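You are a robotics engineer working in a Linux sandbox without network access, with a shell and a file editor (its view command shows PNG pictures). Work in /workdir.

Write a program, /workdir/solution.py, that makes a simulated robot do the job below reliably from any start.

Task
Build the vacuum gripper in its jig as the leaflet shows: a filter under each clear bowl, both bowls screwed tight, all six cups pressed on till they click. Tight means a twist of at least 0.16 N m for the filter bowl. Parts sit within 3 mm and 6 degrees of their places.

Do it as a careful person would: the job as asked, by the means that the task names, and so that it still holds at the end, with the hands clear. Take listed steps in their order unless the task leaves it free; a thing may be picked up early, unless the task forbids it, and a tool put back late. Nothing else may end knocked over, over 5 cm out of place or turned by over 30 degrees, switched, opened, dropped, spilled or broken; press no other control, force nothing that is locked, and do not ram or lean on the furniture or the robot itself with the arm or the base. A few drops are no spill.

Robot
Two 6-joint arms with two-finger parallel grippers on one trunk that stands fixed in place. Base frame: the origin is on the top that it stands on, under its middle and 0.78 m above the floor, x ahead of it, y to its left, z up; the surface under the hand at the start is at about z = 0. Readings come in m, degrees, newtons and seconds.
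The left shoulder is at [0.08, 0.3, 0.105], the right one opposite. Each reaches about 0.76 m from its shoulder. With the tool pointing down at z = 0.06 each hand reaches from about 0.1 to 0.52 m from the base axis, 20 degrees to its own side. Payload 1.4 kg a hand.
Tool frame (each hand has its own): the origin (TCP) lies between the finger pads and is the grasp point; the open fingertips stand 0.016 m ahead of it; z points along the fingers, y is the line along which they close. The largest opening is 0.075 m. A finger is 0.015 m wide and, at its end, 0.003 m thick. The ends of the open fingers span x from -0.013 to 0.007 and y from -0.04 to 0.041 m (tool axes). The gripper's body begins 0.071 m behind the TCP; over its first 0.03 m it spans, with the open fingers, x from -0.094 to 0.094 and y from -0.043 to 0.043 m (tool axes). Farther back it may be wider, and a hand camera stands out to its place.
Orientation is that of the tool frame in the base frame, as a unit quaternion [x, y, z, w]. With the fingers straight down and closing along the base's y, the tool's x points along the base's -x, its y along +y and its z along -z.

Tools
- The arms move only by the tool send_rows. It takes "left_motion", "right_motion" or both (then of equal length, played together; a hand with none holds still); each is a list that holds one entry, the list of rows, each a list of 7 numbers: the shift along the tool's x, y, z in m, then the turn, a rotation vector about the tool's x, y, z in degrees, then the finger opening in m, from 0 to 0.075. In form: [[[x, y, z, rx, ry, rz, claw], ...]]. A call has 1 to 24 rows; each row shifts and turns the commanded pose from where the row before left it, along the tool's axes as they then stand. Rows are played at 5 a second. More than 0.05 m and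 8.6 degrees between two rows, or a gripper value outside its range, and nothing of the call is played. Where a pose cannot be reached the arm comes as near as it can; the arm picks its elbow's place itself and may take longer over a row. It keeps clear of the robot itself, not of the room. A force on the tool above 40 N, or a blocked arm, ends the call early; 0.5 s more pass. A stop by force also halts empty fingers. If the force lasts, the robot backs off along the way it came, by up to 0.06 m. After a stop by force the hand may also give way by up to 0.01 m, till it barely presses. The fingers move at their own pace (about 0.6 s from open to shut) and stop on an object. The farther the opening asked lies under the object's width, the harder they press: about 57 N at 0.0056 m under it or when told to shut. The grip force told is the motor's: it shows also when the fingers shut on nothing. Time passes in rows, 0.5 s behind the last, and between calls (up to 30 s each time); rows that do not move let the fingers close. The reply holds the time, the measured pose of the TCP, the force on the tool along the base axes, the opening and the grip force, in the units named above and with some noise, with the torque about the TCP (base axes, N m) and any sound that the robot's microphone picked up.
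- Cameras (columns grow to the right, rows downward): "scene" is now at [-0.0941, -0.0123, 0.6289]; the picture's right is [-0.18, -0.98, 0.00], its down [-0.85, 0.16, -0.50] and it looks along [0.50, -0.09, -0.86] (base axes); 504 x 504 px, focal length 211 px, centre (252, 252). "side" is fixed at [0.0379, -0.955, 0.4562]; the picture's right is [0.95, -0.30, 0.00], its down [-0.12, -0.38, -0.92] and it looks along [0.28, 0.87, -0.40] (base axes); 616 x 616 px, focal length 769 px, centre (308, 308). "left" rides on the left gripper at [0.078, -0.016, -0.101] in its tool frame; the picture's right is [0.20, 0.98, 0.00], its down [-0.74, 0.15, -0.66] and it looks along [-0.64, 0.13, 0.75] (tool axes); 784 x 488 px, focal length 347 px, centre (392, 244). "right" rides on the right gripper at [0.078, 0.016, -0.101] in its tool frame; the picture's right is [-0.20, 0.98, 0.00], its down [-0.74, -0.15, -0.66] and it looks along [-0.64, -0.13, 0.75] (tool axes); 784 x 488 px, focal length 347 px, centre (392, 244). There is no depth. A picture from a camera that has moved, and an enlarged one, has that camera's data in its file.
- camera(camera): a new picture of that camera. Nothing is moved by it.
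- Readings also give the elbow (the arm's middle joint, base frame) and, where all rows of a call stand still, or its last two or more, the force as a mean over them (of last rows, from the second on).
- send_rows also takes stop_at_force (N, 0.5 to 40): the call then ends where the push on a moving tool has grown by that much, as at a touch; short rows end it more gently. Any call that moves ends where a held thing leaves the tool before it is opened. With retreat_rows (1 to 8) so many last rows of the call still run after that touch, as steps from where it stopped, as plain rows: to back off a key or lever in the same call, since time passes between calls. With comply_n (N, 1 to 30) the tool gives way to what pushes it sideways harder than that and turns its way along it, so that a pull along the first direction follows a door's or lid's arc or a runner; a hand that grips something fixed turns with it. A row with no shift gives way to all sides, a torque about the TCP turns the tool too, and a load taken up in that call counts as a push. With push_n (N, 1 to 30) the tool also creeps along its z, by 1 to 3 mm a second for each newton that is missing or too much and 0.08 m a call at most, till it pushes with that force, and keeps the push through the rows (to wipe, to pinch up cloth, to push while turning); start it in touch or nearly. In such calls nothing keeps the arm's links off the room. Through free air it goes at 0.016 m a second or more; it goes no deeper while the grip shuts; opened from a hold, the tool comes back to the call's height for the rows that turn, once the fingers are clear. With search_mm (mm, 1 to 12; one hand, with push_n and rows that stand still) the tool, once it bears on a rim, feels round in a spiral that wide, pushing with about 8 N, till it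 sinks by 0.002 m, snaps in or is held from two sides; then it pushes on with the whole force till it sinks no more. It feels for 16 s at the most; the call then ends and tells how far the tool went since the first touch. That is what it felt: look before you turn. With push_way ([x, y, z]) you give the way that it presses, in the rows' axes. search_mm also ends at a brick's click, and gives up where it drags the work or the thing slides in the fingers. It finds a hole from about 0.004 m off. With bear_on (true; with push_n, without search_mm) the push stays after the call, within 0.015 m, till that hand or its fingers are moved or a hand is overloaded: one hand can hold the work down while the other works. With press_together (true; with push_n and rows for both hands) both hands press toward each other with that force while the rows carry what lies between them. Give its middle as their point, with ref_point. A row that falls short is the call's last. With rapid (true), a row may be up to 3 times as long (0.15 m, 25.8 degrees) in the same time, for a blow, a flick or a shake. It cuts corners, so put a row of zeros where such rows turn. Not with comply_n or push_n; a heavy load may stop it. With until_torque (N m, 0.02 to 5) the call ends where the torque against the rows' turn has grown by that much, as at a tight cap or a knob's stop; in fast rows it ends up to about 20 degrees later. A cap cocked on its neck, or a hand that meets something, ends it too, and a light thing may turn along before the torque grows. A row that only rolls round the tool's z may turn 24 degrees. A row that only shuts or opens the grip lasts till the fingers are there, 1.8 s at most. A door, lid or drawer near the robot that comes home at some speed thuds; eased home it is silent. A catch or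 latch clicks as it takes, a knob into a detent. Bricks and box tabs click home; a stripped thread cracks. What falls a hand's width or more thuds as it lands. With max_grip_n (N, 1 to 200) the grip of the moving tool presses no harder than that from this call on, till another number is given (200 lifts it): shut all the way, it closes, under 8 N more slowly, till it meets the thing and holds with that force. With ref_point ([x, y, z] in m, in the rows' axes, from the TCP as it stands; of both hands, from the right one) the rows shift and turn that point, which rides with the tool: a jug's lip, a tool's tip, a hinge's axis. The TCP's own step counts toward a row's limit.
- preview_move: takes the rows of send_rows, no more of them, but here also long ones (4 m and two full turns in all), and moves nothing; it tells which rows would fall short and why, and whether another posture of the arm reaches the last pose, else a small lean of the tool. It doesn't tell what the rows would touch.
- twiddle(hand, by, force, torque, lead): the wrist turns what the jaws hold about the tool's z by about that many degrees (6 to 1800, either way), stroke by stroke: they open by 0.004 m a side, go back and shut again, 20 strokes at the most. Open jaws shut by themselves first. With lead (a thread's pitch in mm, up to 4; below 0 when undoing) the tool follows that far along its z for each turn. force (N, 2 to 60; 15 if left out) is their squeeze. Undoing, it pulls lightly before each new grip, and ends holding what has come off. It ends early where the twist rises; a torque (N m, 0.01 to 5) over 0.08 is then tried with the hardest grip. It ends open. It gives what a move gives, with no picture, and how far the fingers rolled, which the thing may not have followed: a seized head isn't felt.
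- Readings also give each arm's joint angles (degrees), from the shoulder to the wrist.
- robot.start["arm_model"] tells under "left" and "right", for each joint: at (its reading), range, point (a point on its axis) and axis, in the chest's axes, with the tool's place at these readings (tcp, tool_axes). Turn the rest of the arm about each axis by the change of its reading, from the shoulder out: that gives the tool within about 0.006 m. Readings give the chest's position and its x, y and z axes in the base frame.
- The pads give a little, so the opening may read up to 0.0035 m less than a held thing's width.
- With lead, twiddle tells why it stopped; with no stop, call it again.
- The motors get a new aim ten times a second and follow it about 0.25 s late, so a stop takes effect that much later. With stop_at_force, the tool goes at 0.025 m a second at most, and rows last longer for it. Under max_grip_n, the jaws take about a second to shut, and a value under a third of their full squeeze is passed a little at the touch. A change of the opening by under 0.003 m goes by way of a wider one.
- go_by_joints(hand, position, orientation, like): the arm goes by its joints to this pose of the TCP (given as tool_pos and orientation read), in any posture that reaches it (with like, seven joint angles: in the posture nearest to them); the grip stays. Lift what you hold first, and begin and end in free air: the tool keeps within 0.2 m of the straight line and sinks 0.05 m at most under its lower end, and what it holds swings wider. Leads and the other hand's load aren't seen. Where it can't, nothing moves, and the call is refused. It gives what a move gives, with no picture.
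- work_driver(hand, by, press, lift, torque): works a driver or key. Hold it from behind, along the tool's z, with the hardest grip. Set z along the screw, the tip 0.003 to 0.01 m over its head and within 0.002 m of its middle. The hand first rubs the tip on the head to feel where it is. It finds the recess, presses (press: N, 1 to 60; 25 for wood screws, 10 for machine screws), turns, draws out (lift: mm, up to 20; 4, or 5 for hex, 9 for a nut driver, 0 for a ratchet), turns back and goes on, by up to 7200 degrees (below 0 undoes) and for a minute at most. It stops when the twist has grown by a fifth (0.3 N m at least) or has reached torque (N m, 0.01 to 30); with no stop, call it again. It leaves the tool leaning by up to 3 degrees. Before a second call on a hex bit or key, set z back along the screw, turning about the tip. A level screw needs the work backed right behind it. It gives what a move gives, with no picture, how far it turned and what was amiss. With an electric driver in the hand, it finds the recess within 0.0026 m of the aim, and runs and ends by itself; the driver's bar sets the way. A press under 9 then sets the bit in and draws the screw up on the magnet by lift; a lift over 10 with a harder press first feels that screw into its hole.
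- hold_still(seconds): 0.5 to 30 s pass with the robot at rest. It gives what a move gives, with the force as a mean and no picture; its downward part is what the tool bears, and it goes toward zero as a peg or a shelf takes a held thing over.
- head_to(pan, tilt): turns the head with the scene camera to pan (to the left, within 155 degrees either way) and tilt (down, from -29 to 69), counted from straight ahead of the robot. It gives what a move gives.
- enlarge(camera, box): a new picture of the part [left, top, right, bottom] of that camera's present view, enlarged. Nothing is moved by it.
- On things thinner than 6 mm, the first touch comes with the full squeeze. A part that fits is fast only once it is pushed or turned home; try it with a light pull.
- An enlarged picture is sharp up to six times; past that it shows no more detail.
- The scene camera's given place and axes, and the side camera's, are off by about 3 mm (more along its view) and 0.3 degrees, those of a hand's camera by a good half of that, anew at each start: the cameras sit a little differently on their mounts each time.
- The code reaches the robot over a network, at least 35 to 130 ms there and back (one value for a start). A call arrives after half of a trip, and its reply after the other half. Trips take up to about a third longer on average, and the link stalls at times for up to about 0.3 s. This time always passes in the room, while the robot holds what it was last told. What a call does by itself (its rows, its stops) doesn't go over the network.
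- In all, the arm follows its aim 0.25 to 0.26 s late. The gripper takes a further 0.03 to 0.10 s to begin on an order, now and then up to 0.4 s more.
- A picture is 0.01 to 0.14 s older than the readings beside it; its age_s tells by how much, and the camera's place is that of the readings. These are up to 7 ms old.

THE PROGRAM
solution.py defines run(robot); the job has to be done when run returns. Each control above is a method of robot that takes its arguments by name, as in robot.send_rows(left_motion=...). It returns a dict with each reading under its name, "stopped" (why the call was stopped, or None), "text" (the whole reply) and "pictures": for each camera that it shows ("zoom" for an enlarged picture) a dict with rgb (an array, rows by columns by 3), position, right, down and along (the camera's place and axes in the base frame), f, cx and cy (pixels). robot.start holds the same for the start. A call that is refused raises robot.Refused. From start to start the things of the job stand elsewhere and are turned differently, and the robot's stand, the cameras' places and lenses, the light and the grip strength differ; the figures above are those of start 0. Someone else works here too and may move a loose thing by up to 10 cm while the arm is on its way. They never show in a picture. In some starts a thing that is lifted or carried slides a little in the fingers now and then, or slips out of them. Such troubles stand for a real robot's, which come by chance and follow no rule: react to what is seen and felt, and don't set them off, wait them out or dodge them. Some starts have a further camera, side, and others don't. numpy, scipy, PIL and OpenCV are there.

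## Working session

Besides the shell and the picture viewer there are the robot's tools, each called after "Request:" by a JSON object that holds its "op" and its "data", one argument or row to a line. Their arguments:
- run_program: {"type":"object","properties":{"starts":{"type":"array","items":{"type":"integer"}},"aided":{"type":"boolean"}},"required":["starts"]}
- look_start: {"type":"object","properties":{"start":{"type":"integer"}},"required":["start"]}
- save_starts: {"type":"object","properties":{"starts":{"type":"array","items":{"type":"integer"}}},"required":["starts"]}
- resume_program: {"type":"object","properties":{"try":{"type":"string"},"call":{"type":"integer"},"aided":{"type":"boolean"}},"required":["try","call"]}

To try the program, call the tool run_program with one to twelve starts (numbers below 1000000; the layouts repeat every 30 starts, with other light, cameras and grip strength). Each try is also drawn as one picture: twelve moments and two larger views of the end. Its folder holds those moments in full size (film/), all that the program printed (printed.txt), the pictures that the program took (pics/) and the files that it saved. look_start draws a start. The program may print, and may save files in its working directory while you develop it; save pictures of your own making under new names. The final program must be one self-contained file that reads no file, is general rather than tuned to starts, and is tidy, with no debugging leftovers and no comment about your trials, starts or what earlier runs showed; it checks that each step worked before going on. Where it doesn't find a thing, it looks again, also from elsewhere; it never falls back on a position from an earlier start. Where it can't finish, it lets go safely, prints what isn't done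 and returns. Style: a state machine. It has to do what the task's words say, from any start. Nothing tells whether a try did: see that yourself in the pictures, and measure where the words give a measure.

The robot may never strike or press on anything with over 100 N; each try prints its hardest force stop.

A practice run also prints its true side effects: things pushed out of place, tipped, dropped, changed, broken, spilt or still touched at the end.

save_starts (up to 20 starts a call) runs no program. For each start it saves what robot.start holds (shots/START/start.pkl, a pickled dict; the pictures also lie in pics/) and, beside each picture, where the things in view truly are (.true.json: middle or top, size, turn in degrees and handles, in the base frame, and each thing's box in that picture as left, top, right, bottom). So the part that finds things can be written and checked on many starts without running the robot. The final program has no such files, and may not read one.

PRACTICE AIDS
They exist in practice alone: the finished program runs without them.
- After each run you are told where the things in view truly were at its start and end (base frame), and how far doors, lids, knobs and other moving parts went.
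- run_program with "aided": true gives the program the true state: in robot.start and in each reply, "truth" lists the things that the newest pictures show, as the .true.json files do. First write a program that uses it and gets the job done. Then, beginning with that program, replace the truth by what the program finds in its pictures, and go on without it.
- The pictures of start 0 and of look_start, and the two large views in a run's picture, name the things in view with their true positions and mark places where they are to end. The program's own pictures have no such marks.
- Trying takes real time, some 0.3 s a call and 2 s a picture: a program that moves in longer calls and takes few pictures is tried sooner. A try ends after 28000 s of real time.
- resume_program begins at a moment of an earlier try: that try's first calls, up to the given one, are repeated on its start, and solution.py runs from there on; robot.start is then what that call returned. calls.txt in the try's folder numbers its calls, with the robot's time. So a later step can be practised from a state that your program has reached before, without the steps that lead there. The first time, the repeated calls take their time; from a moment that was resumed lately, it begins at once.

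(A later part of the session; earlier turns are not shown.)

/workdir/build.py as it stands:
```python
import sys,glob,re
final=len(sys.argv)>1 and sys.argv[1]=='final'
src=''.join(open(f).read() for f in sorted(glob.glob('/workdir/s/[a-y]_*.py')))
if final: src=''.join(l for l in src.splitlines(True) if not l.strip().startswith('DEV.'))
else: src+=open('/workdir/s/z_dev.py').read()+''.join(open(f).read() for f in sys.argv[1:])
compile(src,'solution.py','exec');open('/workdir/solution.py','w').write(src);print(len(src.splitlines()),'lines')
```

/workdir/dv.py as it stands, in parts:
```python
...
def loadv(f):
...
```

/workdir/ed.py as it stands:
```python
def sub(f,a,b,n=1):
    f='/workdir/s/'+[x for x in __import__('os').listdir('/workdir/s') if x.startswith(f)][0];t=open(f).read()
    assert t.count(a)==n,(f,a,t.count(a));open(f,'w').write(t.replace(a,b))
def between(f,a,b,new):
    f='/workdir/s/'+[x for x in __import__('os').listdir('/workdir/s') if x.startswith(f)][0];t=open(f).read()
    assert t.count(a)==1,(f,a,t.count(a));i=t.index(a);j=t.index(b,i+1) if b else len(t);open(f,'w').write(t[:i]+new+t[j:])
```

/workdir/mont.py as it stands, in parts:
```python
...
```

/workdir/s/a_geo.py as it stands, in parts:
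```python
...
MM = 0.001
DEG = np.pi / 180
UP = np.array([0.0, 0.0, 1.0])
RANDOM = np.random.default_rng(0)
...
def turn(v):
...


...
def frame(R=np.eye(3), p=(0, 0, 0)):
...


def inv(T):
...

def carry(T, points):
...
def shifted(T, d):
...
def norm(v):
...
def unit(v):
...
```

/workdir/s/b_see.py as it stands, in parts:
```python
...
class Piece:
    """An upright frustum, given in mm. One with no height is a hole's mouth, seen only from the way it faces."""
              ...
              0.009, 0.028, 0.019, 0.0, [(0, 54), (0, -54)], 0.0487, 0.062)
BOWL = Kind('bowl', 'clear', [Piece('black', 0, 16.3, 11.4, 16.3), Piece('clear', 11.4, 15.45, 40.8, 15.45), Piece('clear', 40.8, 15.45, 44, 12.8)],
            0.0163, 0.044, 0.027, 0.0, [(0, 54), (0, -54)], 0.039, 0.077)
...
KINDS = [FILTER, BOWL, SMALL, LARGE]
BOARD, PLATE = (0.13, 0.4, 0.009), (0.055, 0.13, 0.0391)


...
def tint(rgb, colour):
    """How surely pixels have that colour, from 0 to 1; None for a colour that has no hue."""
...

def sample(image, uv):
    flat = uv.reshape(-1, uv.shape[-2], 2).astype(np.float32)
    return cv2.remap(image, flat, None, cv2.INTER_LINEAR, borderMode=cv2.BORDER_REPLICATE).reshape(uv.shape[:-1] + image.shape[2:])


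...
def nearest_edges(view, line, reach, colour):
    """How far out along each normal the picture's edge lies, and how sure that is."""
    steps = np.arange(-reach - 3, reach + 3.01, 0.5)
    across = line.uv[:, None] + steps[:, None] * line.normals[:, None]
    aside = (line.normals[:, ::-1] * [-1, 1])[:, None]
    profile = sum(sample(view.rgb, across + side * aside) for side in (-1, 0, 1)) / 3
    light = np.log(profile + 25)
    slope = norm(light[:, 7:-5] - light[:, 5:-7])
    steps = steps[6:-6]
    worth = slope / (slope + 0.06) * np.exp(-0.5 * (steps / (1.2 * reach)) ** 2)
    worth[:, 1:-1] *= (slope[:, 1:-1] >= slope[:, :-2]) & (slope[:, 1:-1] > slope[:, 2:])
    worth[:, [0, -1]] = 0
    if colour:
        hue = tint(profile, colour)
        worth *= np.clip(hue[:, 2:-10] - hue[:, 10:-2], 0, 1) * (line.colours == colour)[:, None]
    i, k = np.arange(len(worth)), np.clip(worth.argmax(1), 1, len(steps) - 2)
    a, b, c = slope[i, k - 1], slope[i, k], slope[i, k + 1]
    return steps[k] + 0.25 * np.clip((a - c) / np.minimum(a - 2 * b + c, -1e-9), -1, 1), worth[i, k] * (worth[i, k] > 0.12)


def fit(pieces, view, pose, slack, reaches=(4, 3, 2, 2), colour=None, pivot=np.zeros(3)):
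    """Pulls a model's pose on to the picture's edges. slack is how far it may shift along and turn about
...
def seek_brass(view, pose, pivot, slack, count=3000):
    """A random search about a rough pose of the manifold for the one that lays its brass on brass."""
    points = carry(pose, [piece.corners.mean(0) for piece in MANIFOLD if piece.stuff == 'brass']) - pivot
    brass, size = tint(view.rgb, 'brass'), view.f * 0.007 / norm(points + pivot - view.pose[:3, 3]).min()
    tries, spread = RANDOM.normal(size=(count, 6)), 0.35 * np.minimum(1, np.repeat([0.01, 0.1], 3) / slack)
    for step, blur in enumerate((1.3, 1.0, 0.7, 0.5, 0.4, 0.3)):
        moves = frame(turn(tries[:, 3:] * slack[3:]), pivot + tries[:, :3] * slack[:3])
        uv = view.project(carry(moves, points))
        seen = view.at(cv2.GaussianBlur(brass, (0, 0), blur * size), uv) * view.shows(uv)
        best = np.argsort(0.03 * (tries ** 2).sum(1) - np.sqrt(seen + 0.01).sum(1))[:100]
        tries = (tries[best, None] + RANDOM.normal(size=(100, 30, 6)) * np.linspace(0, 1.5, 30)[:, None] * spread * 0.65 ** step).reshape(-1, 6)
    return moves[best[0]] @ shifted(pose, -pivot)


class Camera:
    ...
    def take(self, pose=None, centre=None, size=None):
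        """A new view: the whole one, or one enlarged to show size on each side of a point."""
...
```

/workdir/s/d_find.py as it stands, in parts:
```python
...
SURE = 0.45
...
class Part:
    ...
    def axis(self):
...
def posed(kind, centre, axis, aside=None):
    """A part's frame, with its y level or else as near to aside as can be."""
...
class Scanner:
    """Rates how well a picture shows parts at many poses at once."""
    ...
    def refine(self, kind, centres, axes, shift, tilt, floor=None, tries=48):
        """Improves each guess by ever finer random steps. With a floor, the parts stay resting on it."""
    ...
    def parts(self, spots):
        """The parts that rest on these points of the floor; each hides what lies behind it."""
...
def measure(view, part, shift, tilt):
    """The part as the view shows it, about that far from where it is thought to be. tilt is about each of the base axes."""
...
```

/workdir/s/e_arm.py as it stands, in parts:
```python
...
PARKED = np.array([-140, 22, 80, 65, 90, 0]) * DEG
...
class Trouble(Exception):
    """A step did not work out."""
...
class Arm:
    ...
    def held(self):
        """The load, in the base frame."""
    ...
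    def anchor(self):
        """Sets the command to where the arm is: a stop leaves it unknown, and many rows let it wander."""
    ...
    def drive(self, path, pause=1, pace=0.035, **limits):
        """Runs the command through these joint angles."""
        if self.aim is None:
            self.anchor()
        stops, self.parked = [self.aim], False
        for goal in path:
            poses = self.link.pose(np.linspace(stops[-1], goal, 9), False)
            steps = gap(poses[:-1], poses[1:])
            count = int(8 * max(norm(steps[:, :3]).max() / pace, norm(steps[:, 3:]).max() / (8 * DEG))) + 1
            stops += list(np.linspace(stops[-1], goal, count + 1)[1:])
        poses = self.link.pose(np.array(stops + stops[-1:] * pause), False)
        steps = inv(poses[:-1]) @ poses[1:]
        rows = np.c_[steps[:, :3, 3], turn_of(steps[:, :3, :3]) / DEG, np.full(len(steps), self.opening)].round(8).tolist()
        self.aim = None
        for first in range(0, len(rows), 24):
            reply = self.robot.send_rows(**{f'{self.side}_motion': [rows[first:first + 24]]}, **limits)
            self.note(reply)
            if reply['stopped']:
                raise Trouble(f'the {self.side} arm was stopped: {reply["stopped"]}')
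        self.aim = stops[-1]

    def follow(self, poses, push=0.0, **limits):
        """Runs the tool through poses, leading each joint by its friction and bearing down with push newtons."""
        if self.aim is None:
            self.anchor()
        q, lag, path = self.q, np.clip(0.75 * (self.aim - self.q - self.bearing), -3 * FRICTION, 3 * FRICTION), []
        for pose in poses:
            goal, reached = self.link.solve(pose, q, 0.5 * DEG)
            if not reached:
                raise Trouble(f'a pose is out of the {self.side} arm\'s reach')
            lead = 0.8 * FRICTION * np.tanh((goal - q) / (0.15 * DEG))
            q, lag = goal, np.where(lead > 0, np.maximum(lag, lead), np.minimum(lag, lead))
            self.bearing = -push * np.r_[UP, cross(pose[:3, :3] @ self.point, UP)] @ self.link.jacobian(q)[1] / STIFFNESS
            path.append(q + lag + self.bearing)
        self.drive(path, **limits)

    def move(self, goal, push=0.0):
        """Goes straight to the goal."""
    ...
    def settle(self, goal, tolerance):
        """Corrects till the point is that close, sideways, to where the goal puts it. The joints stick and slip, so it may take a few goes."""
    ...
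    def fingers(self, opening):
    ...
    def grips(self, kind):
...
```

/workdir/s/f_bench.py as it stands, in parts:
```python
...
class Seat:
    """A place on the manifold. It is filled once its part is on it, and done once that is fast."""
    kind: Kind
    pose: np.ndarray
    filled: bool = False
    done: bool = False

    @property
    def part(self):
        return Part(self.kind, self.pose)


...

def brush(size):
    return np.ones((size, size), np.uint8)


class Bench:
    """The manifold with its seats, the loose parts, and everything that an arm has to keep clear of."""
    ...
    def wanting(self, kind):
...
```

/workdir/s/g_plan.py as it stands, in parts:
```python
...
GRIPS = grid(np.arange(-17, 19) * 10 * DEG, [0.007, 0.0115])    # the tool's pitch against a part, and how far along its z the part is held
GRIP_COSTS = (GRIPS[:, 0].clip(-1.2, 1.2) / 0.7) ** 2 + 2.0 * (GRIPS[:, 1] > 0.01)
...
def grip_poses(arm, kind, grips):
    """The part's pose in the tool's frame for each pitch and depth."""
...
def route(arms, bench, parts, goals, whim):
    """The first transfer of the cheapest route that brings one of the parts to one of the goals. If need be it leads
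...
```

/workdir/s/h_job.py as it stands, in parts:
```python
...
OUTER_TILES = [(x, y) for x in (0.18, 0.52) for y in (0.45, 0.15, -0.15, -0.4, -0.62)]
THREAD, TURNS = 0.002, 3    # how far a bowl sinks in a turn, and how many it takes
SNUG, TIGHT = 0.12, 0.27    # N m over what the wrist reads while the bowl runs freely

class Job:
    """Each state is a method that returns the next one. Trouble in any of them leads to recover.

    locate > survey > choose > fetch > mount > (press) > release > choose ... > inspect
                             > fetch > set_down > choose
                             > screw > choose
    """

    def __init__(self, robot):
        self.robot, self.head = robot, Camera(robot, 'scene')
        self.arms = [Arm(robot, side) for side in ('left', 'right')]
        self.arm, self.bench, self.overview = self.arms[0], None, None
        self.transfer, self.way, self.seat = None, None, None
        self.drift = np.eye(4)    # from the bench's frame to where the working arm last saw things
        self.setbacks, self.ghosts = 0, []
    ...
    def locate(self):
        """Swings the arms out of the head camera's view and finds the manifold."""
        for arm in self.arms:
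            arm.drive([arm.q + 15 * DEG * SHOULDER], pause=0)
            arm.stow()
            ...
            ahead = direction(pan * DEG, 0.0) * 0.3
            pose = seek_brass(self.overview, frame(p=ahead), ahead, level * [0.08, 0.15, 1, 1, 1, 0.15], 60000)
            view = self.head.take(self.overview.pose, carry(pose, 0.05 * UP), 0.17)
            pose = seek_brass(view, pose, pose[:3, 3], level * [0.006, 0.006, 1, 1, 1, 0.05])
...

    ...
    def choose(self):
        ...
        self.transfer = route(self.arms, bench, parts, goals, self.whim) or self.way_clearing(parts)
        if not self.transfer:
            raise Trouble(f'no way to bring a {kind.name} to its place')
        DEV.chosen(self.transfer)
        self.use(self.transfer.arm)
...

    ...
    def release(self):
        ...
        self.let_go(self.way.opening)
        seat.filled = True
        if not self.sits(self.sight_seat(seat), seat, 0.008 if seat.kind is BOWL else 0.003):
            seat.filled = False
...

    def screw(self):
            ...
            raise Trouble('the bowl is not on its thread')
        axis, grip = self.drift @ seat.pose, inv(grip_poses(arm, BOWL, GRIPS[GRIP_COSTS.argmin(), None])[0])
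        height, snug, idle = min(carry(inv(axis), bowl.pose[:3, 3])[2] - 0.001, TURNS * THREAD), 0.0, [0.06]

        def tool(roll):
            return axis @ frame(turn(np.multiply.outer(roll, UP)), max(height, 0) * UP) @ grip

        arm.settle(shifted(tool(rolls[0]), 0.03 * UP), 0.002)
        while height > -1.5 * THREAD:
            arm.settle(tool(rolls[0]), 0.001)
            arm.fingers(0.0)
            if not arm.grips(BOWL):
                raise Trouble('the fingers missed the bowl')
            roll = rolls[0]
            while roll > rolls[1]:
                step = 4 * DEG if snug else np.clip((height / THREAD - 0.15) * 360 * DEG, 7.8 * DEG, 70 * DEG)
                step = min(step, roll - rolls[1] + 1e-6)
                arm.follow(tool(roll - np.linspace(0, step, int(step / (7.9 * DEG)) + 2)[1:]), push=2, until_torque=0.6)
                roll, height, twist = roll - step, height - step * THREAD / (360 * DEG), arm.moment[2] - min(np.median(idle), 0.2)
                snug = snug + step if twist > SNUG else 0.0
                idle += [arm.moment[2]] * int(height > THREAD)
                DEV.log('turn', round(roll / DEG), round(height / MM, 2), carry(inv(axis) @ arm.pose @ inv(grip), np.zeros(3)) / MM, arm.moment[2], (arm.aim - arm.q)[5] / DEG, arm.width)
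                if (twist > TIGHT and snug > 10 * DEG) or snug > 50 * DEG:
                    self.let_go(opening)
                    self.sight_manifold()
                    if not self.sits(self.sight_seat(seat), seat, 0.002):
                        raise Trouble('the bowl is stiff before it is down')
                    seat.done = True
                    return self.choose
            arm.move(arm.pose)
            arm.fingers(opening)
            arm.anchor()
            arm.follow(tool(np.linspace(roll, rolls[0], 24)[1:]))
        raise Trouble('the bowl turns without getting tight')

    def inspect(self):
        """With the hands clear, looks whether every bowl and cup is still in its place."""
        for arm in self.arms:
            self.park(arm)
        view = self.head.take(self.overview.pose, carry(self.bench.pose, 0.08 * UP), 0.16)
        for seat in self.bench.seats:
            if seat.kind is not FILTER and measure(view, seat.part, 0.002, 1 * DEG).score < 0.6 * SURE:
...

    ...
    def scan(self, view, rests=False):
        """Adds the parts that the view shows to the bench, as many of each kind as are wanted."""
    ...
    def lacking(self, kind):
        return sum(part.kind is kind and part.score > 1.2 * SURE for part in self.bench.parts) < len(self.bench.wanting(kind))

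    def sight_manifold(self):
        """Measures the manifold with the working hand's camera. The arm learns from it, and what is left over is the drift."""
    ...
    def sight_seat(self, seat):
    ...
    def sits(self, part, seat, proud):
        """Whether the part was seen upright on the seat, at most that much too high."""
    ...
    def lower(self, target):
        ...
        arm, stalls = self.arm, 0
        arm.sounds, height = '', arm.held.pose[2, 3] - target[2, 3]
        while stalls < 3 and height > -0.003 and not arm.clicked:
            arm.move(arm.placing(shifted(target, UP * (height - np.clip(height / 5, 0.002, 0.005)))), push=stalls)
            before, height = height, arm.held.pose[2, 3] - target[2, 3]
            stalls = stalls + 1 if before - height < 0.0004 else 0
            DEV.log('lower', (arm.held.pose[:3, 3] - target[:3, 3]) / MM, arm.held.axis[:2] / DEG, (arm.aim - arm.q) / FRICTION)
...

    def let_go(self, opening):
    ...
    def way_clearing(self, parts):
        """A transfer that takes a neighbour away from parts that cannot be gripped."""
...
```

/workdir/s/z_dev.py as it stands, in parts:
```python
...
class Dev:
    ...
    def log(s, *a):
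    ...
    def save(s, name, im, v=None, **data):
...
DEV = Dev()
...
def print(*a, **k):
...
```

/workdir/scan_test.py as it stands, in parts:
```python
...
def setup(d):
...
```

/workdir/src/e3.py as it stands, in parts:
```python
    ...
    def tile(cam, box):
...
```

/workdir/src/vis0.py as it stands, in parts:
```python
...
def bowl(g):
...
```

View /workdir/v/a.png

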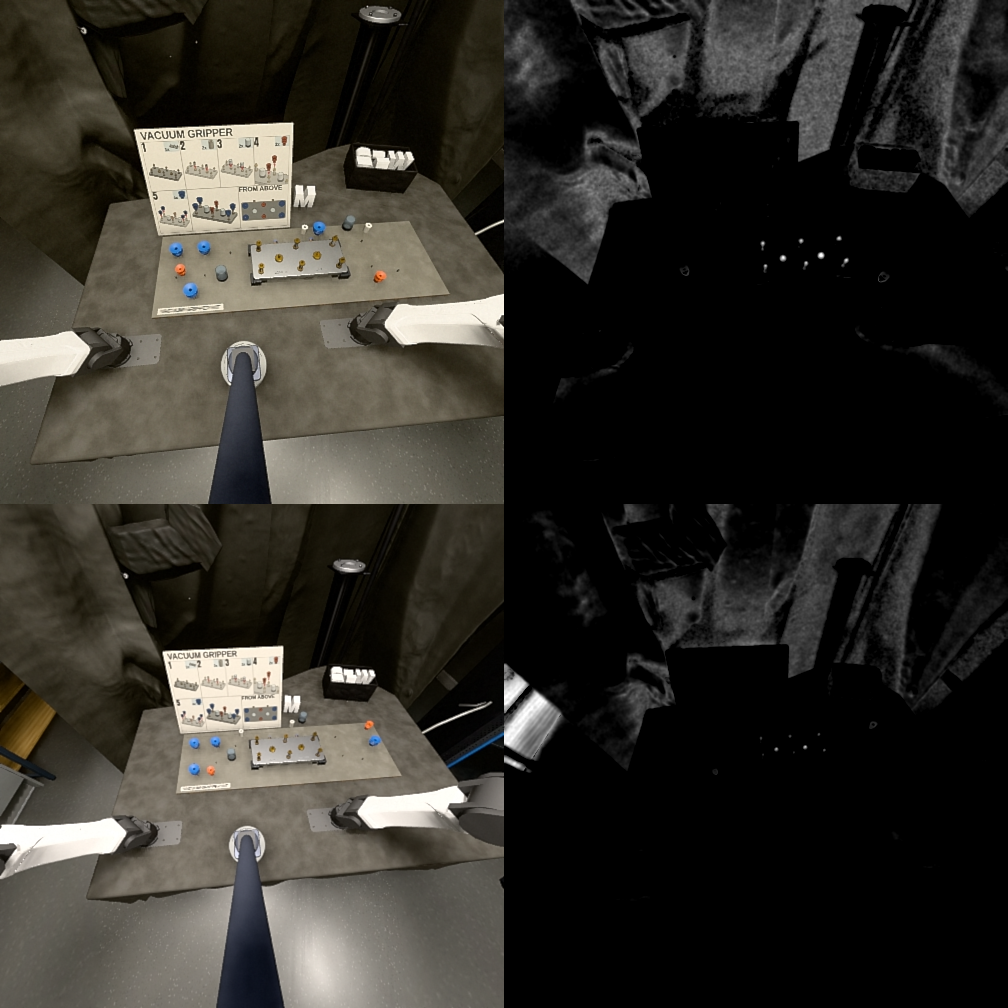

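```bash
cd /workdir && cat > e1.py <<'EOF'
from ed import *
sub('f','''def brush(size):
    return np.ones((size, size), np.uint8)


''','')
sub('b','''def sample(image, uv):''','''def brush(size):
    return np.ones((size, size), np.uint8)


def sample(image, uv):''')
sub('b',"""    brass, size = tint(view.rgb, 'brass'), view.f * 0.007 / norm(points + pivot - view.pose[:3, 3]).min()
""","""    size = view.f * 0.007 / norm(points + pivot - view.pose[:3, 3]).min()
    brass = cv2.morphologyEx(tint(view.rgb, 'brass'), cv2.MORPH_TOPHAT, brush(int(5 * size) + 3))
""")
sub('h',"""            pose = seek_brass(self.overview, frame(p=ahead), ahead, level * [0.08, 0.15, 1, 1, 1, 0.15], 60000)
""","""            view = self.head.take(self.overview.pose, ahead, 0.42)
            pose = seek_brass(view, frame(p=ahead), ahead, level * [0.08, 0.15, 1, 1, 1, 0.15], 60000)
""")
sub('h',"part.score > 1.2 * SURE for part in self.bench.parts)","part.score > 1.25 * SURE for part in self.bench.parts)")
EOF
python e1.py; grep -n "measure\|settle\|lower\|==\|sight" runs/018_start65/log.txt | awk '/== mount/{c++} c>=7' | grep -v "sight d" | cut -c1-150 | sed -n 1,400p | grep -n "measure\|==" | tail -42
```

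```text
1:665:== mount left t=869.6 real=914 cpu=194
2:668:   measure d118 large cup score 0.76 hits 0.61 moved [-2.83  2.46  2.19] axis 1.74
8:675:   measure d120 large cup score 0.81 hits 0.76 moved [ 1.55 -3.38 -0.8 ] axis 1.87
22:691:== release left t=898.1 real=940 cpu=195
23:692:   measure d122 large cup score 0.81 hits 0.73 moved [ 0.61 -0.06  1.09] axis 2.24
24:694:== choose left t=902.6 real=944 cpu=195
25:696:== fetch left t=902.6 real=944 cpu=196
26:699:   measure d123 large cup score 0.85 hits 0.72 moved [-1.22 -0.31  0.49] axis 2.08
29:702:== mount left t=915.0 real=952 cpu=196
30:705:   measure d124 large cup score 0.78 hits 0.85 moved [-0.37  1.09  0.67] axis 0.88
41:718:== release left t=935.4 real=969 cpu=197
42:719:   measure d126 large cup score 0.93 hits 0.68 moved [ 1.15 -0.08 -0.23] axis 1.22
43:721:== choose left t=939.8 real=972 cpu=197
44:723:== fetch left t=939.8 real=973 cpu=198
45:726:   measure d127 large cup score 0.81 hits 0.72 moved [0.28 0.65 0.34] axis 2.59
48:729:== mount left t=952.1 real=980 cpu=198
49:732:   measure d128 large cup score 0.71 hits 0.61 moved [-2.92  2.2   1.08] axis 1.34
57:741:   measure d130 large cup score 0.74 hits 0.62 moved [0.11 0.22 0.  ] axis 0.44
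75:760:   measure d132 large cup score 0.74 hits 0.64 moved [-0.1   0.13  0.04] axis 0.21
89:775:   measure d134 large cup score 0.73 hits 0.65 moved [ 0.07 -0.08 -0.02] axis 0.17
96:783:   measure d136 large cup score 0.74 hits 0.77 moved [ 3.04 -2.54 -0.87] axis 2.12
103:792:== release left t=1027.6 real=1067 cpu=200
104:793:   measure d138 large cup score 0.9 hits 0.89 moved [-0.74 -0.88  0.48] axis 0.72
105:795:== choose left t=1032.0 real=1071 cpu=201
106:799:== fetch right t=1043.2 real=1077 cpu=201
107:802:   measure d139 large cup score 0.88 hits 0.73 moved [-0.67 -4.43 -0.58] axis 1.41
110:805:== mount right t=1058.5 real=1087 cpu=202
111:808:   measure d140 large cup score 0.8 hits 0.83 moved [ 0.21  0.08 -2.52] axis 0.56
121:820:== release right t=1072.4 real=1101 cpu=202
122:821:   measure d142 large cup score 0.92 hits 0.78 moved [ 1.41 -0.36 -0.02] axis 1.64
123:823:== choose right t=1076.8 real=1105 cpu=202
124:824:== inspect right t=1076.8 real=1105 cpu=202
125:827:   measure d143 bowl score 0.75 hits 0.81 moved [-1.54  0.39  2.02] axis 2.16
126:828:   measure d144 bowl score 0.67 hits 0.82 moved [-1.1   0.49 -0.2 ] axis 5.29
127:829:   measure d145 small cup score 0.76 hits 0.89 moved [ 0.46  0.11 -1.16] axis 1.06
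128:830:   measure d146 small cup score 0.74 hits 0.87 moved [ 0.25 -0.31 -1.  ] axis 1.02
129:831:   measure d147 large cup score 0.75 hits 0.89 moved [ 2.04  0.28 -2.83] axis 1.02
130:832:   measure d148 large cup score 0.75 hits 0.91 moved [ 1.72 -0.7  -2.83] axis 0.91
131:833:   measure d149 large cup score 0.75 hits 0.89 moved [ 1.33 -0.12 -2.61] axis 0.94
132:834:   measure d150 large cup score 0.71 hits 0.89 moved [ 0.61 -0.51 -1.84] axis 0.82
```

```bash
cd /workdir && python - <<'EOF'
from PIL import Image
import glob
fs=[glob.glob(f'runs/018_start65/d{n}_*.jpg')[0] for n in (118,120,128,136)]
ims=[Image.open(f).resize((588,366)) for f in fs]
W=Image.new('RGB',(1176,732))
for i,m in enumerate(ims): W.paste(m,(i%2*588,i//2*366))
W.save('v/a.png')
EOF
```

```text
(no output)
```

View /workdir/v/a.png

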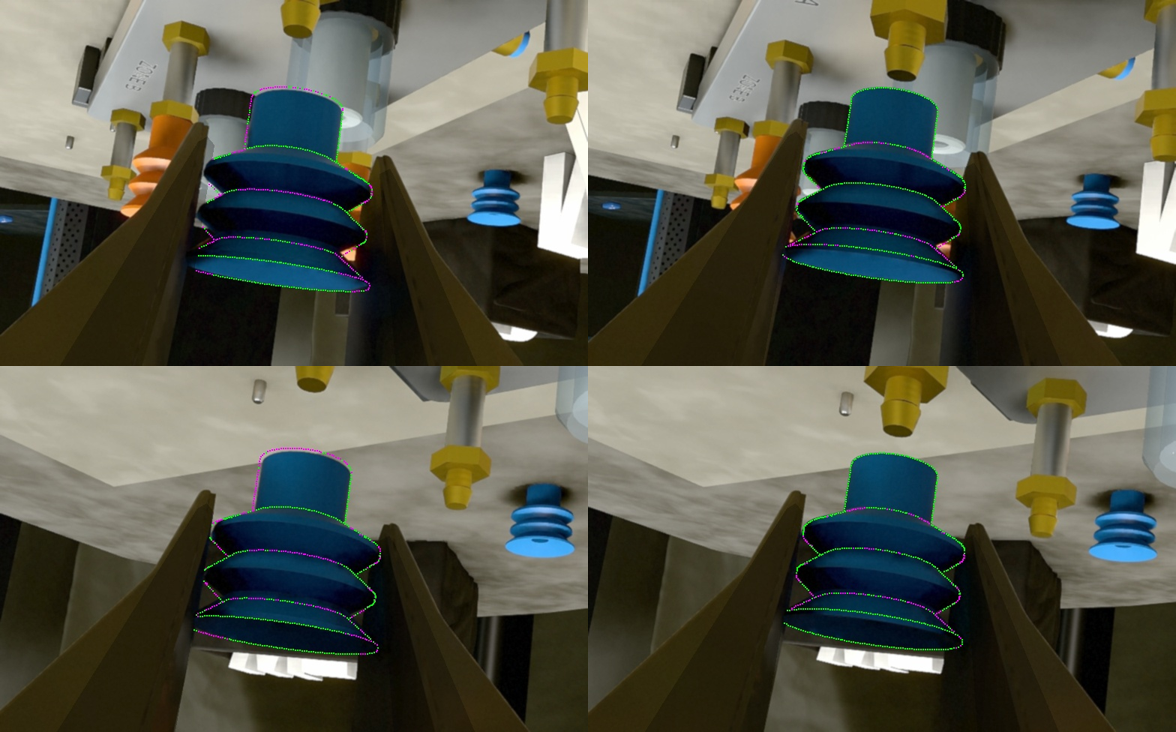

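```bash
cd /workdir && cat > e1.py <<'EOF'
from ed import *
between('d',"    pose = posed(kind, centres[scores.argmax()]","    found = Part(kind, pose)","""    starts = [part.pose] + [posed(kind, centres[i], axes[i]) for i in np.argsort(-scores)[:3]]
    fits = [fit(kind.pieces, view, start, [0.005] * 3 + [0.1] * 3, (reach, 6, 4, 3, 2, 2), pivot=kind.middle) for start, reach in zip(starts, (12, 6, 12, 9))]
    pose, hits = max(fits, key=lambda result: result[1].mean())
""")
EOF
python e1.py; cat > meas_test.py <<'EOF'
exec(open('/workdir/dv.py').read())
import re
def one(a):
    f,st,h0,s0=a
    v,d=loadv(f);k=KINDS[d['kind']];p=Part(k,d['prior']);out=[]
    DEV.measured=lambda v,part,found,hits:out.append(hits.mean())
    t=time.time()
    if st=='fetch': m=measure(v,p,0.008,np.array([2,2,8])*DEG)
    else: m=measure(v,p,0.003,3*DEG)
    return f,st,k.name,h0,out[0],s0,m.score,(m.pose[:3,3]-d['found'][:3,3])/MM,time.time()-t
if __name__=='__main__':
    jobs=[]
    for r in sys.argv[1:]:
      for lg in sorted(glob.glob(f'runs/{r}*/log.txt')):
        for l in open(lg):
            if l.startswith('=='): st=l.split()[1]
            m=re.match(r'\s+measure (d\d+) .* score (\S+) hits (\S+)',l)
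            if m and st!='inspect': jobs.append((glob.glob(lg[:-7]+m[1]+'_m_*.pkl')[0],st,float(m[3]),float(m[2])))
    from multiprocessing import Pool
    cv2.setNumThreads(1)
    with Pool(2) as P: R=P.map(one,jobs)
    print(len(R),'time',np.mean([r[-1] for r in R]))
    for k in KINDS:
        for st in('fetch','mount','release','screw'):
            S=[r for r in R if r[1]==st and r[2]==k.name]
            if S: print(k.name,st,len(S),'hits %.2f -> %.2f'%(np.mean([r[3] for r in S]),np.mean([r[4] for r in S])),'min %.2f -> %.2f'%(min(r[3] for r in S),min(r[4] for r in S)),'moved>1mm',sum(norm(r[7])>1 for r in S))
    for r in R:
        if norm(r[7])>1.5: print(r[0][14:21],r[1],r[2],'hits %.2f %.2f score %.2f %.2f'%r[3:7],r[7])
EOF
OMP_NUM_THREADS=1 OPENBLAS_NUM_THREADS=1 python meas_test.py 018
```

```text
229 time 0.3885100522936692
filter fetch 15 hits 0.90 -> 0.90 min 0.66 -> 0.59 moved>1mm 1
filter mount 16 hits 0.85 -> 0.89 min 0.69 -> 0.75 moved>1mm 5
filter release 14 hits 0.95 -> 0.96 min 0.84 -> 0.84 moved>1mm 0
bowl fetch 14 hits 0.84 -> 0.86 min 0.46 -> 0.60 moved>1mm 1
bowl mount 11 hits 0.82 -> 0.83 min 0.75 -> 0.76 moved>1mm 0
bowl release 11 hits 0.78 -> 0.79 min 0.64 -> 0.68 moved>1mm 0
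bowl screw 45 hits 0.81 -> 0.82 min 0.66 -> 0.68 moved>1mm 0
small cup fetch 10 hits 0.79 -> 0.80 min 0.65 -> 0.66 moved>1mm 0
small cup mount 12 hits 0.74 -> 0.81 min 0.57 -> 0.75 moved>1mm 4
small cup release 10 hits 0.78 -> 0.80 min 0.65 -> 0.67 moved>1mm 1
large cup fetch 21 hits 0.78 -> 0.81 min 0.70 -> 0.71 moved>1mm 0
large cup mount 27 hits 0.73 -> 0.77 min 0.54 -> 0.61 moved>1mm 6
large cup release 20 hits 0.79 -> 0.84 min 0.66 -> 0.67 moved>1mm 0
61/d049 fetch bowl hits 0.46 0.60 score 0.42 0.41 [-0.31  4.16 -3.38]
61/d067 mount small cup hits 0.57 0.81 score 0.69 0.68 [-0.59  1.32  0.5 ]
61/d071 release small cup hits 0.66 0.73 score 0.90 0.92 [-1.09  1.12  1.02]
64/d043 fetch filter hits 0.66 0.59 score 0.29 0.27 [-21.6   -7.72  31.23]
64/d095 mount large cup hits 0.72 0.71 score 0.66 0.64 [ 3.13 -0.33 -0.01]
65/d118 mount large cup hits 0.61 0.65 score 0.76 0.77 [ 2.39 -5.35 -1.32]
65/d128 mount large cup hits 0.61 0.72 score 0.71 0.77 [ 3.72 -2.67 -0.98]
65/d136 mount large cup hits 0.77 0.63 score 0.74 0.77 [-1.93  1.38  0.41]
67/d040 mount small cup hits 0.61 0.75 score 0.57 0.62 [-1.86  2.18  1.03]
67/d042 mount small cup hits 0.59 0.76 score 0.65 0.72 [-1.46  1.52  0.81]
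69/d040 mount small cup hits 0.70 0.81 score 0.62 0.63 [-1.62 -1.64  0.92]
69/d060 mount large cup hits 0.54 0.72 score 0.76 0.70 [ 2.1   1.79 -0.66]
69/d064 mount large cup hits 0.57 0.64 score 0.69 0.69 [-1.37 -1.3   0.24]
```

```bash
cd /workdir && cat > t.py <<'EOF'
exec(open('/workdir/dv.py').read())
import re
def fits(v,p,mode):
    k=p.kind;sl=[0.005]*3+[0.1]*3;out=[]
    ray=unit(p.centre-v.pose[:3,3])
    sc=Scanner(v);count=16
    centres=p.centre+RANDOM.normal(size=(count,3))*.002*np.linspace(0,1,count)[:,None]
    c,a,s=sc.refine(k,centres,np.tile(p.axis,(count,1)),.001,3*DEG)
    best=posed(k,c[s.argmax()],a[s.argmax()])
    if mode==0: return fit(k.pieces,v,best,sl,(6,4,3,2,2),pivot=k.middle)
    if mode==1: return fit(k.pieces,v,best,sl,(12,8,6,4,3,2,2),k.colour,pivot=k.middle)
    if mode==2: return fit(k.pieces,v,fit(k.pieces,v,best,sl,(12,8,6,4),k.colour,pivot=k.middle)[0],sl,(3,2,2),pivot=k.middle)
    ray=unit(best[:3,3]-v.pose[:3,3])
    if mode==3: return max((fit(k.pieces,v,shifted(best,d*ray),sl,(6,4,3,2,2),pivot=k.middle) for d in(-.004,-.002,0,.002,.004)),key=lambda r:r[1].mean())
def one(f):
    v,d=loadv(f);k=KINDS[d['kind']];p=Part(k,d['prior']);res=[]
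    for mode in range(4):
        R=[fits(v,p,mode) for _ in range(3)];P=np.array([r[0][:3,3] for r in R])/MM
        res.append((np.ptp(P,axis=0).max(),np.mean([fit(k.pieces,v,r[0],[1e-6]*6,(2,))[1].mean() for r in R]),np.median(P,0)))
    return f,res
if __name__=='__main__':
    jobs=[]
    for lg in sorted(glob.glob(f'runs/018*/log.txt')):
        for l in open(lg):
            if l.startswith('=='): st=l.split()[1]
            m=re.match(r'\s+measure (d\d+) .*cup score (\S+) hits (\S+)',l)
            if m and st in('mount','set_down'): jobs.append(glob.glob(lg[:-7]+m[1]+'_m_*.pkl')[0])
    from multiprocessing import Pool
    cv2.setNumThreads(1)
    with Pool(2) as P: R=P.map(one,jobs)
    for m in range(4): print(m,'ptp mean %.2f max %.2f hits %.3f'%(np.mean([r[1][m][0] for r in R]),max(r[1][m][0] for r in R),np.mean([r[1][m][1] for r in R])),'vs 2',np.percentile([norm(r[1][m][2]-r[1][2][2]) for r in R],[50,80,100]))
    for f,r in R:
        if max(norm(x[2]-r[2][2]) for x in r)>1.5: print(f[14:26],*['%.1f/%.2f/%.1f'%(x[0],x[1],norm(x[2]-r[2][2])) for x in r])
EOF
OMP_NUM_THREADS=1 OPENBLAS_NUM_THREADS=1 python t.py
```

```text
0 ptp mean 0.69 max 4.01 hits 0.735 vs 2 [0.04 3.22 4.75]
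1 ptp mean 0.08 max 1.29 hits 0.695 vs 2 [0.22 0.51 2.34]
2 ptp mean 0.03 max 0.09 hits 0.791 vs 2 [0. 0. 0.]
3 ptp mean 0.34 max 1.68 hits 0.775 vs 2 [0.02 0.05 2.27]
64/d081_m_la 0.0/0.73/0.2 0.1/0.73/0.3 0.0/0.84/0.0 0.4/0.78/2.3
64/d085_m_la 0.1/0.59/0.7 0.0/0.77/0.1 0.0/0.78/0.0 0.0/0.72/1.7
65/d118_m_la 0.3/0.57/4.5 0.0/0.73/0.3 0.0/0.76/0.0 0.0/0.76/0.0
65/d120_m_la 4.0/0.65/4.4 0.1/0.73/0.3 0.0/0.78/0.0 0.0/0.77/0.0
65/d130_m_la 3.6/0.67/4.7 0.0/0.68/0.4 0.0/0.76/0.0 0.0/0.76/0.0
65/d132_m_la 0.2/0.64/4.8 0.0/0.65/0.5 0.0/0.77/0.0 0.0/0.77/0.0
65/d134_m_la 3.5/0.65/2.9 0.0/0.67/0.5 0.0/0.76/0.0 0.0/0.76/0.0
65/d136_m_la 3.6/0.68/4.7 0.0/0.65/0.5 0.0/0.77/0.0 0.0/0.77/0.0
67/d040_m_sm 0.1/0.61/3.0 0.0/0.70/0.1 0.1/0.72/0.0 1.2/0.68/1.0
69/d052_m_la 0.1/0.71/0.7 0.0/0.67/0.1 0.1/0.74/0.0 1.0/0.75/1.7
69/d056_m_la 0.0/0.82/0.0 0.2/0.70/2.3 0.0/0.83/0.0 0.1/0.82/0.0
69/d060_m_la 0.2/0.63/4.0 0.2/0.61/0.7 0.0/0.71/0.0 0.0/0.70/0.0
69/d062_m_la 0.1/0.62/4.2 0.1/0.61/1.0 0.1/0.70/0.0 0.1/0.72/0.1
69/d064_m_la 0.1/0.62/4.0 0.1/0.59/0.9 0.0/0.71/0.0 0.4/0.69/0.0
```

```bash
cd /workdir && cat > e1.py <<'EOF'
from ed import *
between('d',"    starts = [part.pose]","    found = Part(kind, pose)","""    starts, slack, fits = [part.pose] + [posed(kind, centres[i], axes[i]) for i in np.argsort(-scores)[:3]], [0.005] * 3 + [0.1] * 3, []
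    for start, reaches in zip(starts, ((12, 8, 6, 4), (6, 4), (12, 8, 6, 4), (9, 6, 4))):
        rough = fit(kind.pieces, view, start, slack, reaches, kind.colour, kind.middle)[0]
        fits.append(fit(kind.pieces, view, rough, slack, (3, 2, 2), pivot=kind.middle))
    pose, hits = max(fits, key=lambda result: result[1].mean())
""")
sub('b',"""    if colour:
        hue = tint(profile, colour)
""","""    hue = tint(profile, colour)
    if hue is not None:
""")
# lower: count stalls against the lowest height so far
sub('h',"""        arm.sounds, height = '', arm.held.pose[2, 3] - target[2, 3]
""","""        arm.sounds, height = '', arm.held.pose[2, 3] - target[2, 3]
""")
sub('h',"""            before, height = height, arm.held.pose[2, 3] - target[2, 3]
""","""            before, height = height, min(height, arm.held.pose[2, 3] - target[2, 3])
""")
sub('b',"[Piece('black', 0, 16.3, 11.4, 16.3), Piece('clear', 11.4, 15.45, 40.8, 15.45), Piece('clear', 40.8, 15.45, 44, 12.8)]","[Piece('black', 0, 16.4, 11.4, 16.4), Piece('clear', 11.4, 15.55, 41, 15.55), Piece('clear', 41, 15.55, 44.3, 12.9)]")
EOF
python e1.py; OMP_NUM_THREADS=1 OPENBLAS_NUM_THREADS=1 python meas_test.py 018 | head -14; grep -h "sits\|turn \|PRINT\|== screw" runs/018_start63/log.txt | head -42 | cut -c1-110
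```

```text
229 time 0.39246049510339465
filter fetch 15 hits 0.90 -> 0.90 min 0.66 -> 0.59 moved>1mm 1
filter mount 16 hits 0.85 -> 0.89 min 0.69 -> 0.74 moved>1mm 5
filter release 14 hits 0.95 -> 0.96 min 0.84 -> 0.85 moved>1mm 0
bowl fetch 14 hits 0.84 -> 0.85 min 0.46 -> 0.58 moved>1mm 13
bowl mount 11 hits 0.82 -> 0.80 min 0.75 -> 0.74 moved>1mm 4
bowl release 11 hits 0.78 -> 0.77 min 0.64 -> 0.68 moved>1mm 9
bowl screw 45 hits 0.81 -> 0.82 min 0.66 -> 0.68 moved>1mm 43
small cup fetch 10 hits 0.79 -> 0.88 min 0.65 -> 0.79 moved>1mm 4
small cup mount 12 hits 0.74 -> 0.81 min 0.57 -> 0.72 moved>1mm 4
small cup release 10 hits 0.78 -> 0.83 min 0.65 -> 0.61 moved>1mm 3
large cup fetch 21 hits 0.78 -> 0.84 min 0.70 -> 0.75 moved>1mm 1
large cup mount 27 hits 0.73 -> 0.80 min 0.54 -> 0.71 moved>1mm 9
large cup release 20 hits 0.79 -> 0.86 min 0.66 -> 0.75 moved>1mm 0
   sits [ 0.17 -0.66  0.31] 1.22
   sits [0.48 0.16 0.54] 1.17
   sits [-1.08  1.1   7.6 ] 0.59
== screw right t=214.0 real=181 cpu=14
   sits [ 0.13 -0.61  8.31] 0.77
   turn 50 5.61 [ 0.59 -0.35  4.78] 0.02 0.51 0.0308
   turn -20 5.22 [ 1.32 -1.18  4.08] 0.07 0.39 0.0308
   turn -60 5.0 [ 1.35 -1.21  3.48] 0.05 0.11 0.0308
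   turn 50 4.61 [-0.57 -0.75  3.94] 0.08 0.31 0.0311
   turn -20 4.22 [-0.07 -0.76  3.15] 0.06 0.4 0.0308
   turn -60 4.0 [ 0.69 -0.61  2.74] 0.07 0.03 0.0308
   turn 50 3.61 [ 0.16 -0.19  3.16] 0.03 0.52 0.0308
   turn -20 3.22 [ 1.05 -1.31  2.39] -0.01 0.47 0.0308
   turn -60 3.0 [ 1.1  -1.58  1.7 ] 0.04 -0.01 0.0308
   turn 50 2.61 [ 0.24 -0.73  3.23] 0.03 0.72 0.0308
   turn -20 2.22 [ 0.41 -0.81  2.44] 0.05 0.27 0.0308
   turn -60 2.0 [ 0.73 -0.85  1.84] 0.05 -0.06 0.0308
   turn 50 1.61 [-0.41 -0.32  1.72] 0.05 0.52 0.0308
   turn -20 1.22 [ 0.63 -1.12  0.91] 0.05 0.37 0.0308
   turn -60 1.0 [ 0.91 -1.11  0.02] 0.09 0.22 0.0308
   turn 50 0.61 [ 0.01 -0.78 -0.87] 0.07 0.5 0.0308
   turn -6 0.3 [ 0.44 -0.71 -1.05] 0.1 0.14 0.0308
   turn -14 0.26 [ 0.41 -0.89 -1.31] 0.04 0.18 0.0308
   turn -22 0.21 [ 0.34 -1.   -1.44] 0.01 0.32 0.0308
   turn -29 0.17 [ 0.5  -1.26 -1.57] 0.07 0.31 0.0308
   turn -37 0.13 [ 0.57 -1.27 -1.6 ] 0.07 0.69 0.0305
   turn -45 0.08 [ 0.44 -1.04 -1.89] 0.12 0.64 0.0305
   turn -53 0.04 [ 0.32 -1.1  -1.99] 0.18 1.03 0.0305
   turn -57 0.02 [ 0.4  -1.36 -2.02] 0.31 1.51 0.0305
   turn -60 -0.0 [ 0.48 -1.24 -2.04] 0.3 1.48 0.0305
   turn 116 -0.02 [-0.04 -1.07 -1.28] 0.23 2.27 0.0305
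   turn 112 -0.04 [-0.14 -1.2  -1.23] 0.31 1.98 0.0302
   turn 108 -0.07 [ 0.09 -1.32 -1.42] 0.5 3.7 0.0302
   sits [-0.24 -0.69  2.39] 0.6
PRINT screw: the bowl is stiff before it is down
== screw right t=373.0 real=334 cpu=21
   sits [ 0.35 -0.64  2.18] 0.55
PRINT screw: the right arm was stopped: stopped in row 4 (right hand): the torque grew by the amount asked; th
== screw right t=409.6 real=366 cpu=27
   sits [ 0.23 -0.83  3.06] 0.7
PRINT screw: the right arm was stopped: stopped in row 4 (right hand): the torque grew by the amount asked; th
== screw right t=445.8 real=400 cpu=32
```

```bash
cd /workdir && cat > e1.py <<'EOF'
from ed import *
sub('e','''        """Runs the command through these joint angles."""''','''        """Runs the command through these joint angles. Returns whether a limit on the torque ended it."""''')
sub('e',"""            if reply['stopped']:
                raise Trouble(f'the {self.side} arm was stopped: {reply["stopped"]}')
        self.aim = stops[-1]
""","""            if 'torque grew' in (reply['stopped'] or ''):
                return True
            if reply['stopped']:
                raise Trouble(f'the {self.side} arm was stopped: {reply["stopped"]}')
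        self.aim = stops[-1]
        return False
""")
sub('e',"        self.drive(path, **limits)\n","        return self.drive(path, **limits)\n")
sub('h',"THREAD, TURNS = 0.002, 3    # how far a bowl sinks in a turn, and how many it takes\n","")
sub('b',"BOARD, PLATE = (0.13, 0.4, 0.009), (0.055, 0.13, 0.0391)\n","BOARD, PLATE = (0.13, 0.4, 0.009), (0.055, 0.13, 0.0391)    # half sizes and top\nTHREAD, PITCH = 0.006, 0.002    # how far a bowl sinks in all, and in one turn\n")
sub('f','''It is filled once its part is on it, and done once that is fast."""''','''It is filled once its part is on it, and done once that is fast. left is the thread still to go."""''')
sub('f',"    done: bool = False\n","    done: bool = False\n    left: float = THREAD\n")
sub('h',"""        seat.filled = True
        if not self.sits(self.sight_seat(seat), seat, 0.008 if""","""        seat.filled, seat.left = True, THREAD
        if not self.sits(self.sight_seat(seat), seat, THREAD + 0.003 if""")
between('h',"        axis, grip = self.drift @ seat.pose","    def inspect(self):",'''        axis, grip = self.drift @ seat.pose, inv(grip_poses(arm, BOWL, GRIPS[GRIP_COSTS.argmin(), None])[0])
        seat.left, snug, idle = max(min(seat.left, carry(inv(axis), bowl.pose[:3, 3])[2] + 0.001), 0), 0.0, [0.06]

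        def tool(roll):
            return axis @ frame(turn(np.multiply.outer(roll, UP)), max(seat.left, 0) * UP) @ grip

        arm.settle(shifted(tool(rolls[0]), 0.03 * UP), 0.002)
        while seat.left > -1.5 * PITCH:
            arm.settle(tool(rolls[0]), 0.001)
            arm.fingers(0.0)
            if not arm.grips(BOWL):
                raise Trouble('the fingers missed the bowl')
            roll = rolls[0]
            while roll > rolls[1]:
                step = 4 * DEG if snug else np.clip((seat.left / PITCH - 0.15) * 360 * DEG, 7.8 * DEG, 70 * DEG)
                step = min(step, roll - rolls[1] + 1e-6)
                halted = arm.follow(tool(roll - np.linspace(0, step, int(step / (7.9 * DEG)) + 2)[1:]), push=2, until_torque=0.6)
                roll, twist = roll - step, arm.moment[2] - min(np.median(idle), 0.2)
                seat.left -= PITCH * step / (360 * DEG)
                snug = snug + step if twist > SNUG else 0.0
                idle += [arm.moment[2]] * int(seat.left > PITCH)
                DEV.log('turn', round(roll / DEG), round(seat.left / MM, 2), carry(inv(axis) @ arm.pose @ inv(grip), np.zeros(3)) / MM, arm.moment[2], halted or (arm.aim - arm.q)[5] / DEG, arm.width)
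                if halted or (twist > TIGHT and snug > 10 * DEG) or snug > 50 * DEG:
                    self.let_go(opening)
                    return self.check_bowl
            arm.move(arm.pose)
            arm.fingers(opening)
            arm.anchor()
            arm.follow(tool(np.linspace(roll, rolls[0], 24)[1:]))
        raise Trouble('the bowl turns without getting tight')

    def check_bowl(self):
        """A bowl that turns no further is tight if it is seen to be down, and the turns made agree."""
        seat = self.seat
        self.sight_manifold()
        if not self.sits(self.sight_seat(seat), seat, 0.0035 if seat.left < PITCH / 2 else 0.0015):
            raise Trouble('the bowl is stiff before it is down')
        seat.done = True
        return self.choose

''')
sub('h',"> screw > choose\n","> screw > check_bowl > choose\n")
sub('h',"""        if not self.transfer:
            raise Trouble(f'no way to bring""","""        if not self.transfer:
            self.ghosts += parts
            raise Trouble(f'no way to bring""")
EOF
python e1.py; cat > plan2.py <<'EOF'
exec(open('/workdir/scan_test.py').read().split('def one')[0])
def scanned(d):
    s,j=setup(d)
    for f in sorted(glob.glob(d+'/d*_scan.pkl'))[:4]: j.scan(loadv(f)[0],True)
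    for a in j.arms:a.parked=True;a.q=PARKED
    j.setbacks=0
    return s,j
def sim(d):
    s,j=scanned(d);b=j.bench;arms=j.arms;t=time.time();out=[]
    for i in range(25):
        todo=[x for x in b.seats if not x.filled]
        if not todo:break
        k=todo[0].kind;ps=[p for p in b.parts if p.kind is k]
        if not ps: out.append('none');todo[0].filled=True;continue
        tr=route(arms,b,ps,b.wanting(k),0) or j.way_clearing(ps)
        if not tr: out.append('FAIL '+k.name+str([p.centre-b.pose[:3,3] for p in ps]));todo[0].filled=True;b.parts.remove(ps[0]);continue
        out.append(f"{tr.part.kind.name[0]}{tr.arm.side[0].upper()}{tr.grip[0]/DEG:.0f}{'s' if tr.grip[1]>.01 else ''}:{tr.cost:.0f}"+('' if isinstance(tr.place,Seat) else '>' if tr.place.axis[2]>.9 else '_'))
        b.parts.remove(tr.part)
        if isinstance(tr.place,Seat):tr.place.filled=True
        else:b.parts.append(tr.place)
        for a in arms:a.parked=a is not tr.arm
    return f'L{s%30} rests {len(b.rests)} %.0fs '%(time.time()-t)+' '.join(out)
if __name__=='__main__':
    from multiprocessing import Pool
    cv2.setNumThreads(1)
    with Pool(2) as P:
        for r in P.imap(sim,[d for a in sys.argv[1:] for d in sorted(glob.glob('runs/'+a+'*'))]): print(r,flush=True)
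EOF
OMP_NUM_THREADS=1 OPENBLAS_NUM_THREADS=1 python plan2.py 019
```

```text
L11 rests 25 5s fR10:7 fR0:7 bR10:6 bR10:7 sR20:6 sR10:6 lR10:6 lR20:6 lR20:6 lR30:7
L15 rests 21 9s fR10:7 fR10:7 bR10:6 bR10:6 sR30:6 sR100s:28_ sR50s:12 lR30:6 lL10:7 lL10:6 lR10s:9
L16 rests 28 4s fR10:7 fR10:7 bR10:6 bR20:6 sR10:6 sR10s:9 lR10:6 lR20:6 lR20:6 lR30:6
L17 rests 17 4s fR10:7 fR20:7 bR30:6 bR10:7 sR30:6 sR20:7 lR30:7 lL10:7 lL10:6 lR10s:9
L18 rests 24 4s fR20:8 fR20:8 bR20:6 bR20:6 sR20:6 sR20:6 lR10:6 lR20:6 lR20:6 lL20:7
L19 rests 28 10s fR10:7 fR10:7 bR20:6 bR20:6 sR20:7 sR90s:25_ sR50s:12 lR10:6 lR20:6 lR30:6 lL20:7
L20 rests 28 4s fR20:8 fR10s:10 bR10:6 bR10:6 sR10:6 sR20:6 lR20:6 lR20:6 lR30:7 lR20:7
L21 rests 21 8s fR10:7 fR100s:33_ fR60s:14 bR10:6 bR20:6 sR10:6 sR30:7 lR20:6 lR30:6 lL20:7 lR10:8
L22 rests 28 5s fR10:7 fR10:7 bR10:6 bR20:6 sR10:6 sR20:6 lR10:6 lR10:6 lR20:6 lR30:7
L23 rests 22 4s fR10:7 fR20:7 bR10:6 bR10:6 sR20:6 sR10:6 lR10:6 lR20:6 lR30:6 lR30:7
L25 rests 28 4s fR20:8 fR10:7 bR20:6 bR30:7 sR10:6 sR20:6 lR20:6 lR20:6 lR20:6 lL20:7
L8 rests 24 4s fR10:7 fR0:7 bR10:6 bR10:6 sR10:6 sR10:6 lR10:6 lR20:6 lR20:6 lR20:7
```

```bash
cd /workdir && python build.py
```

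```text
1588 lines
```

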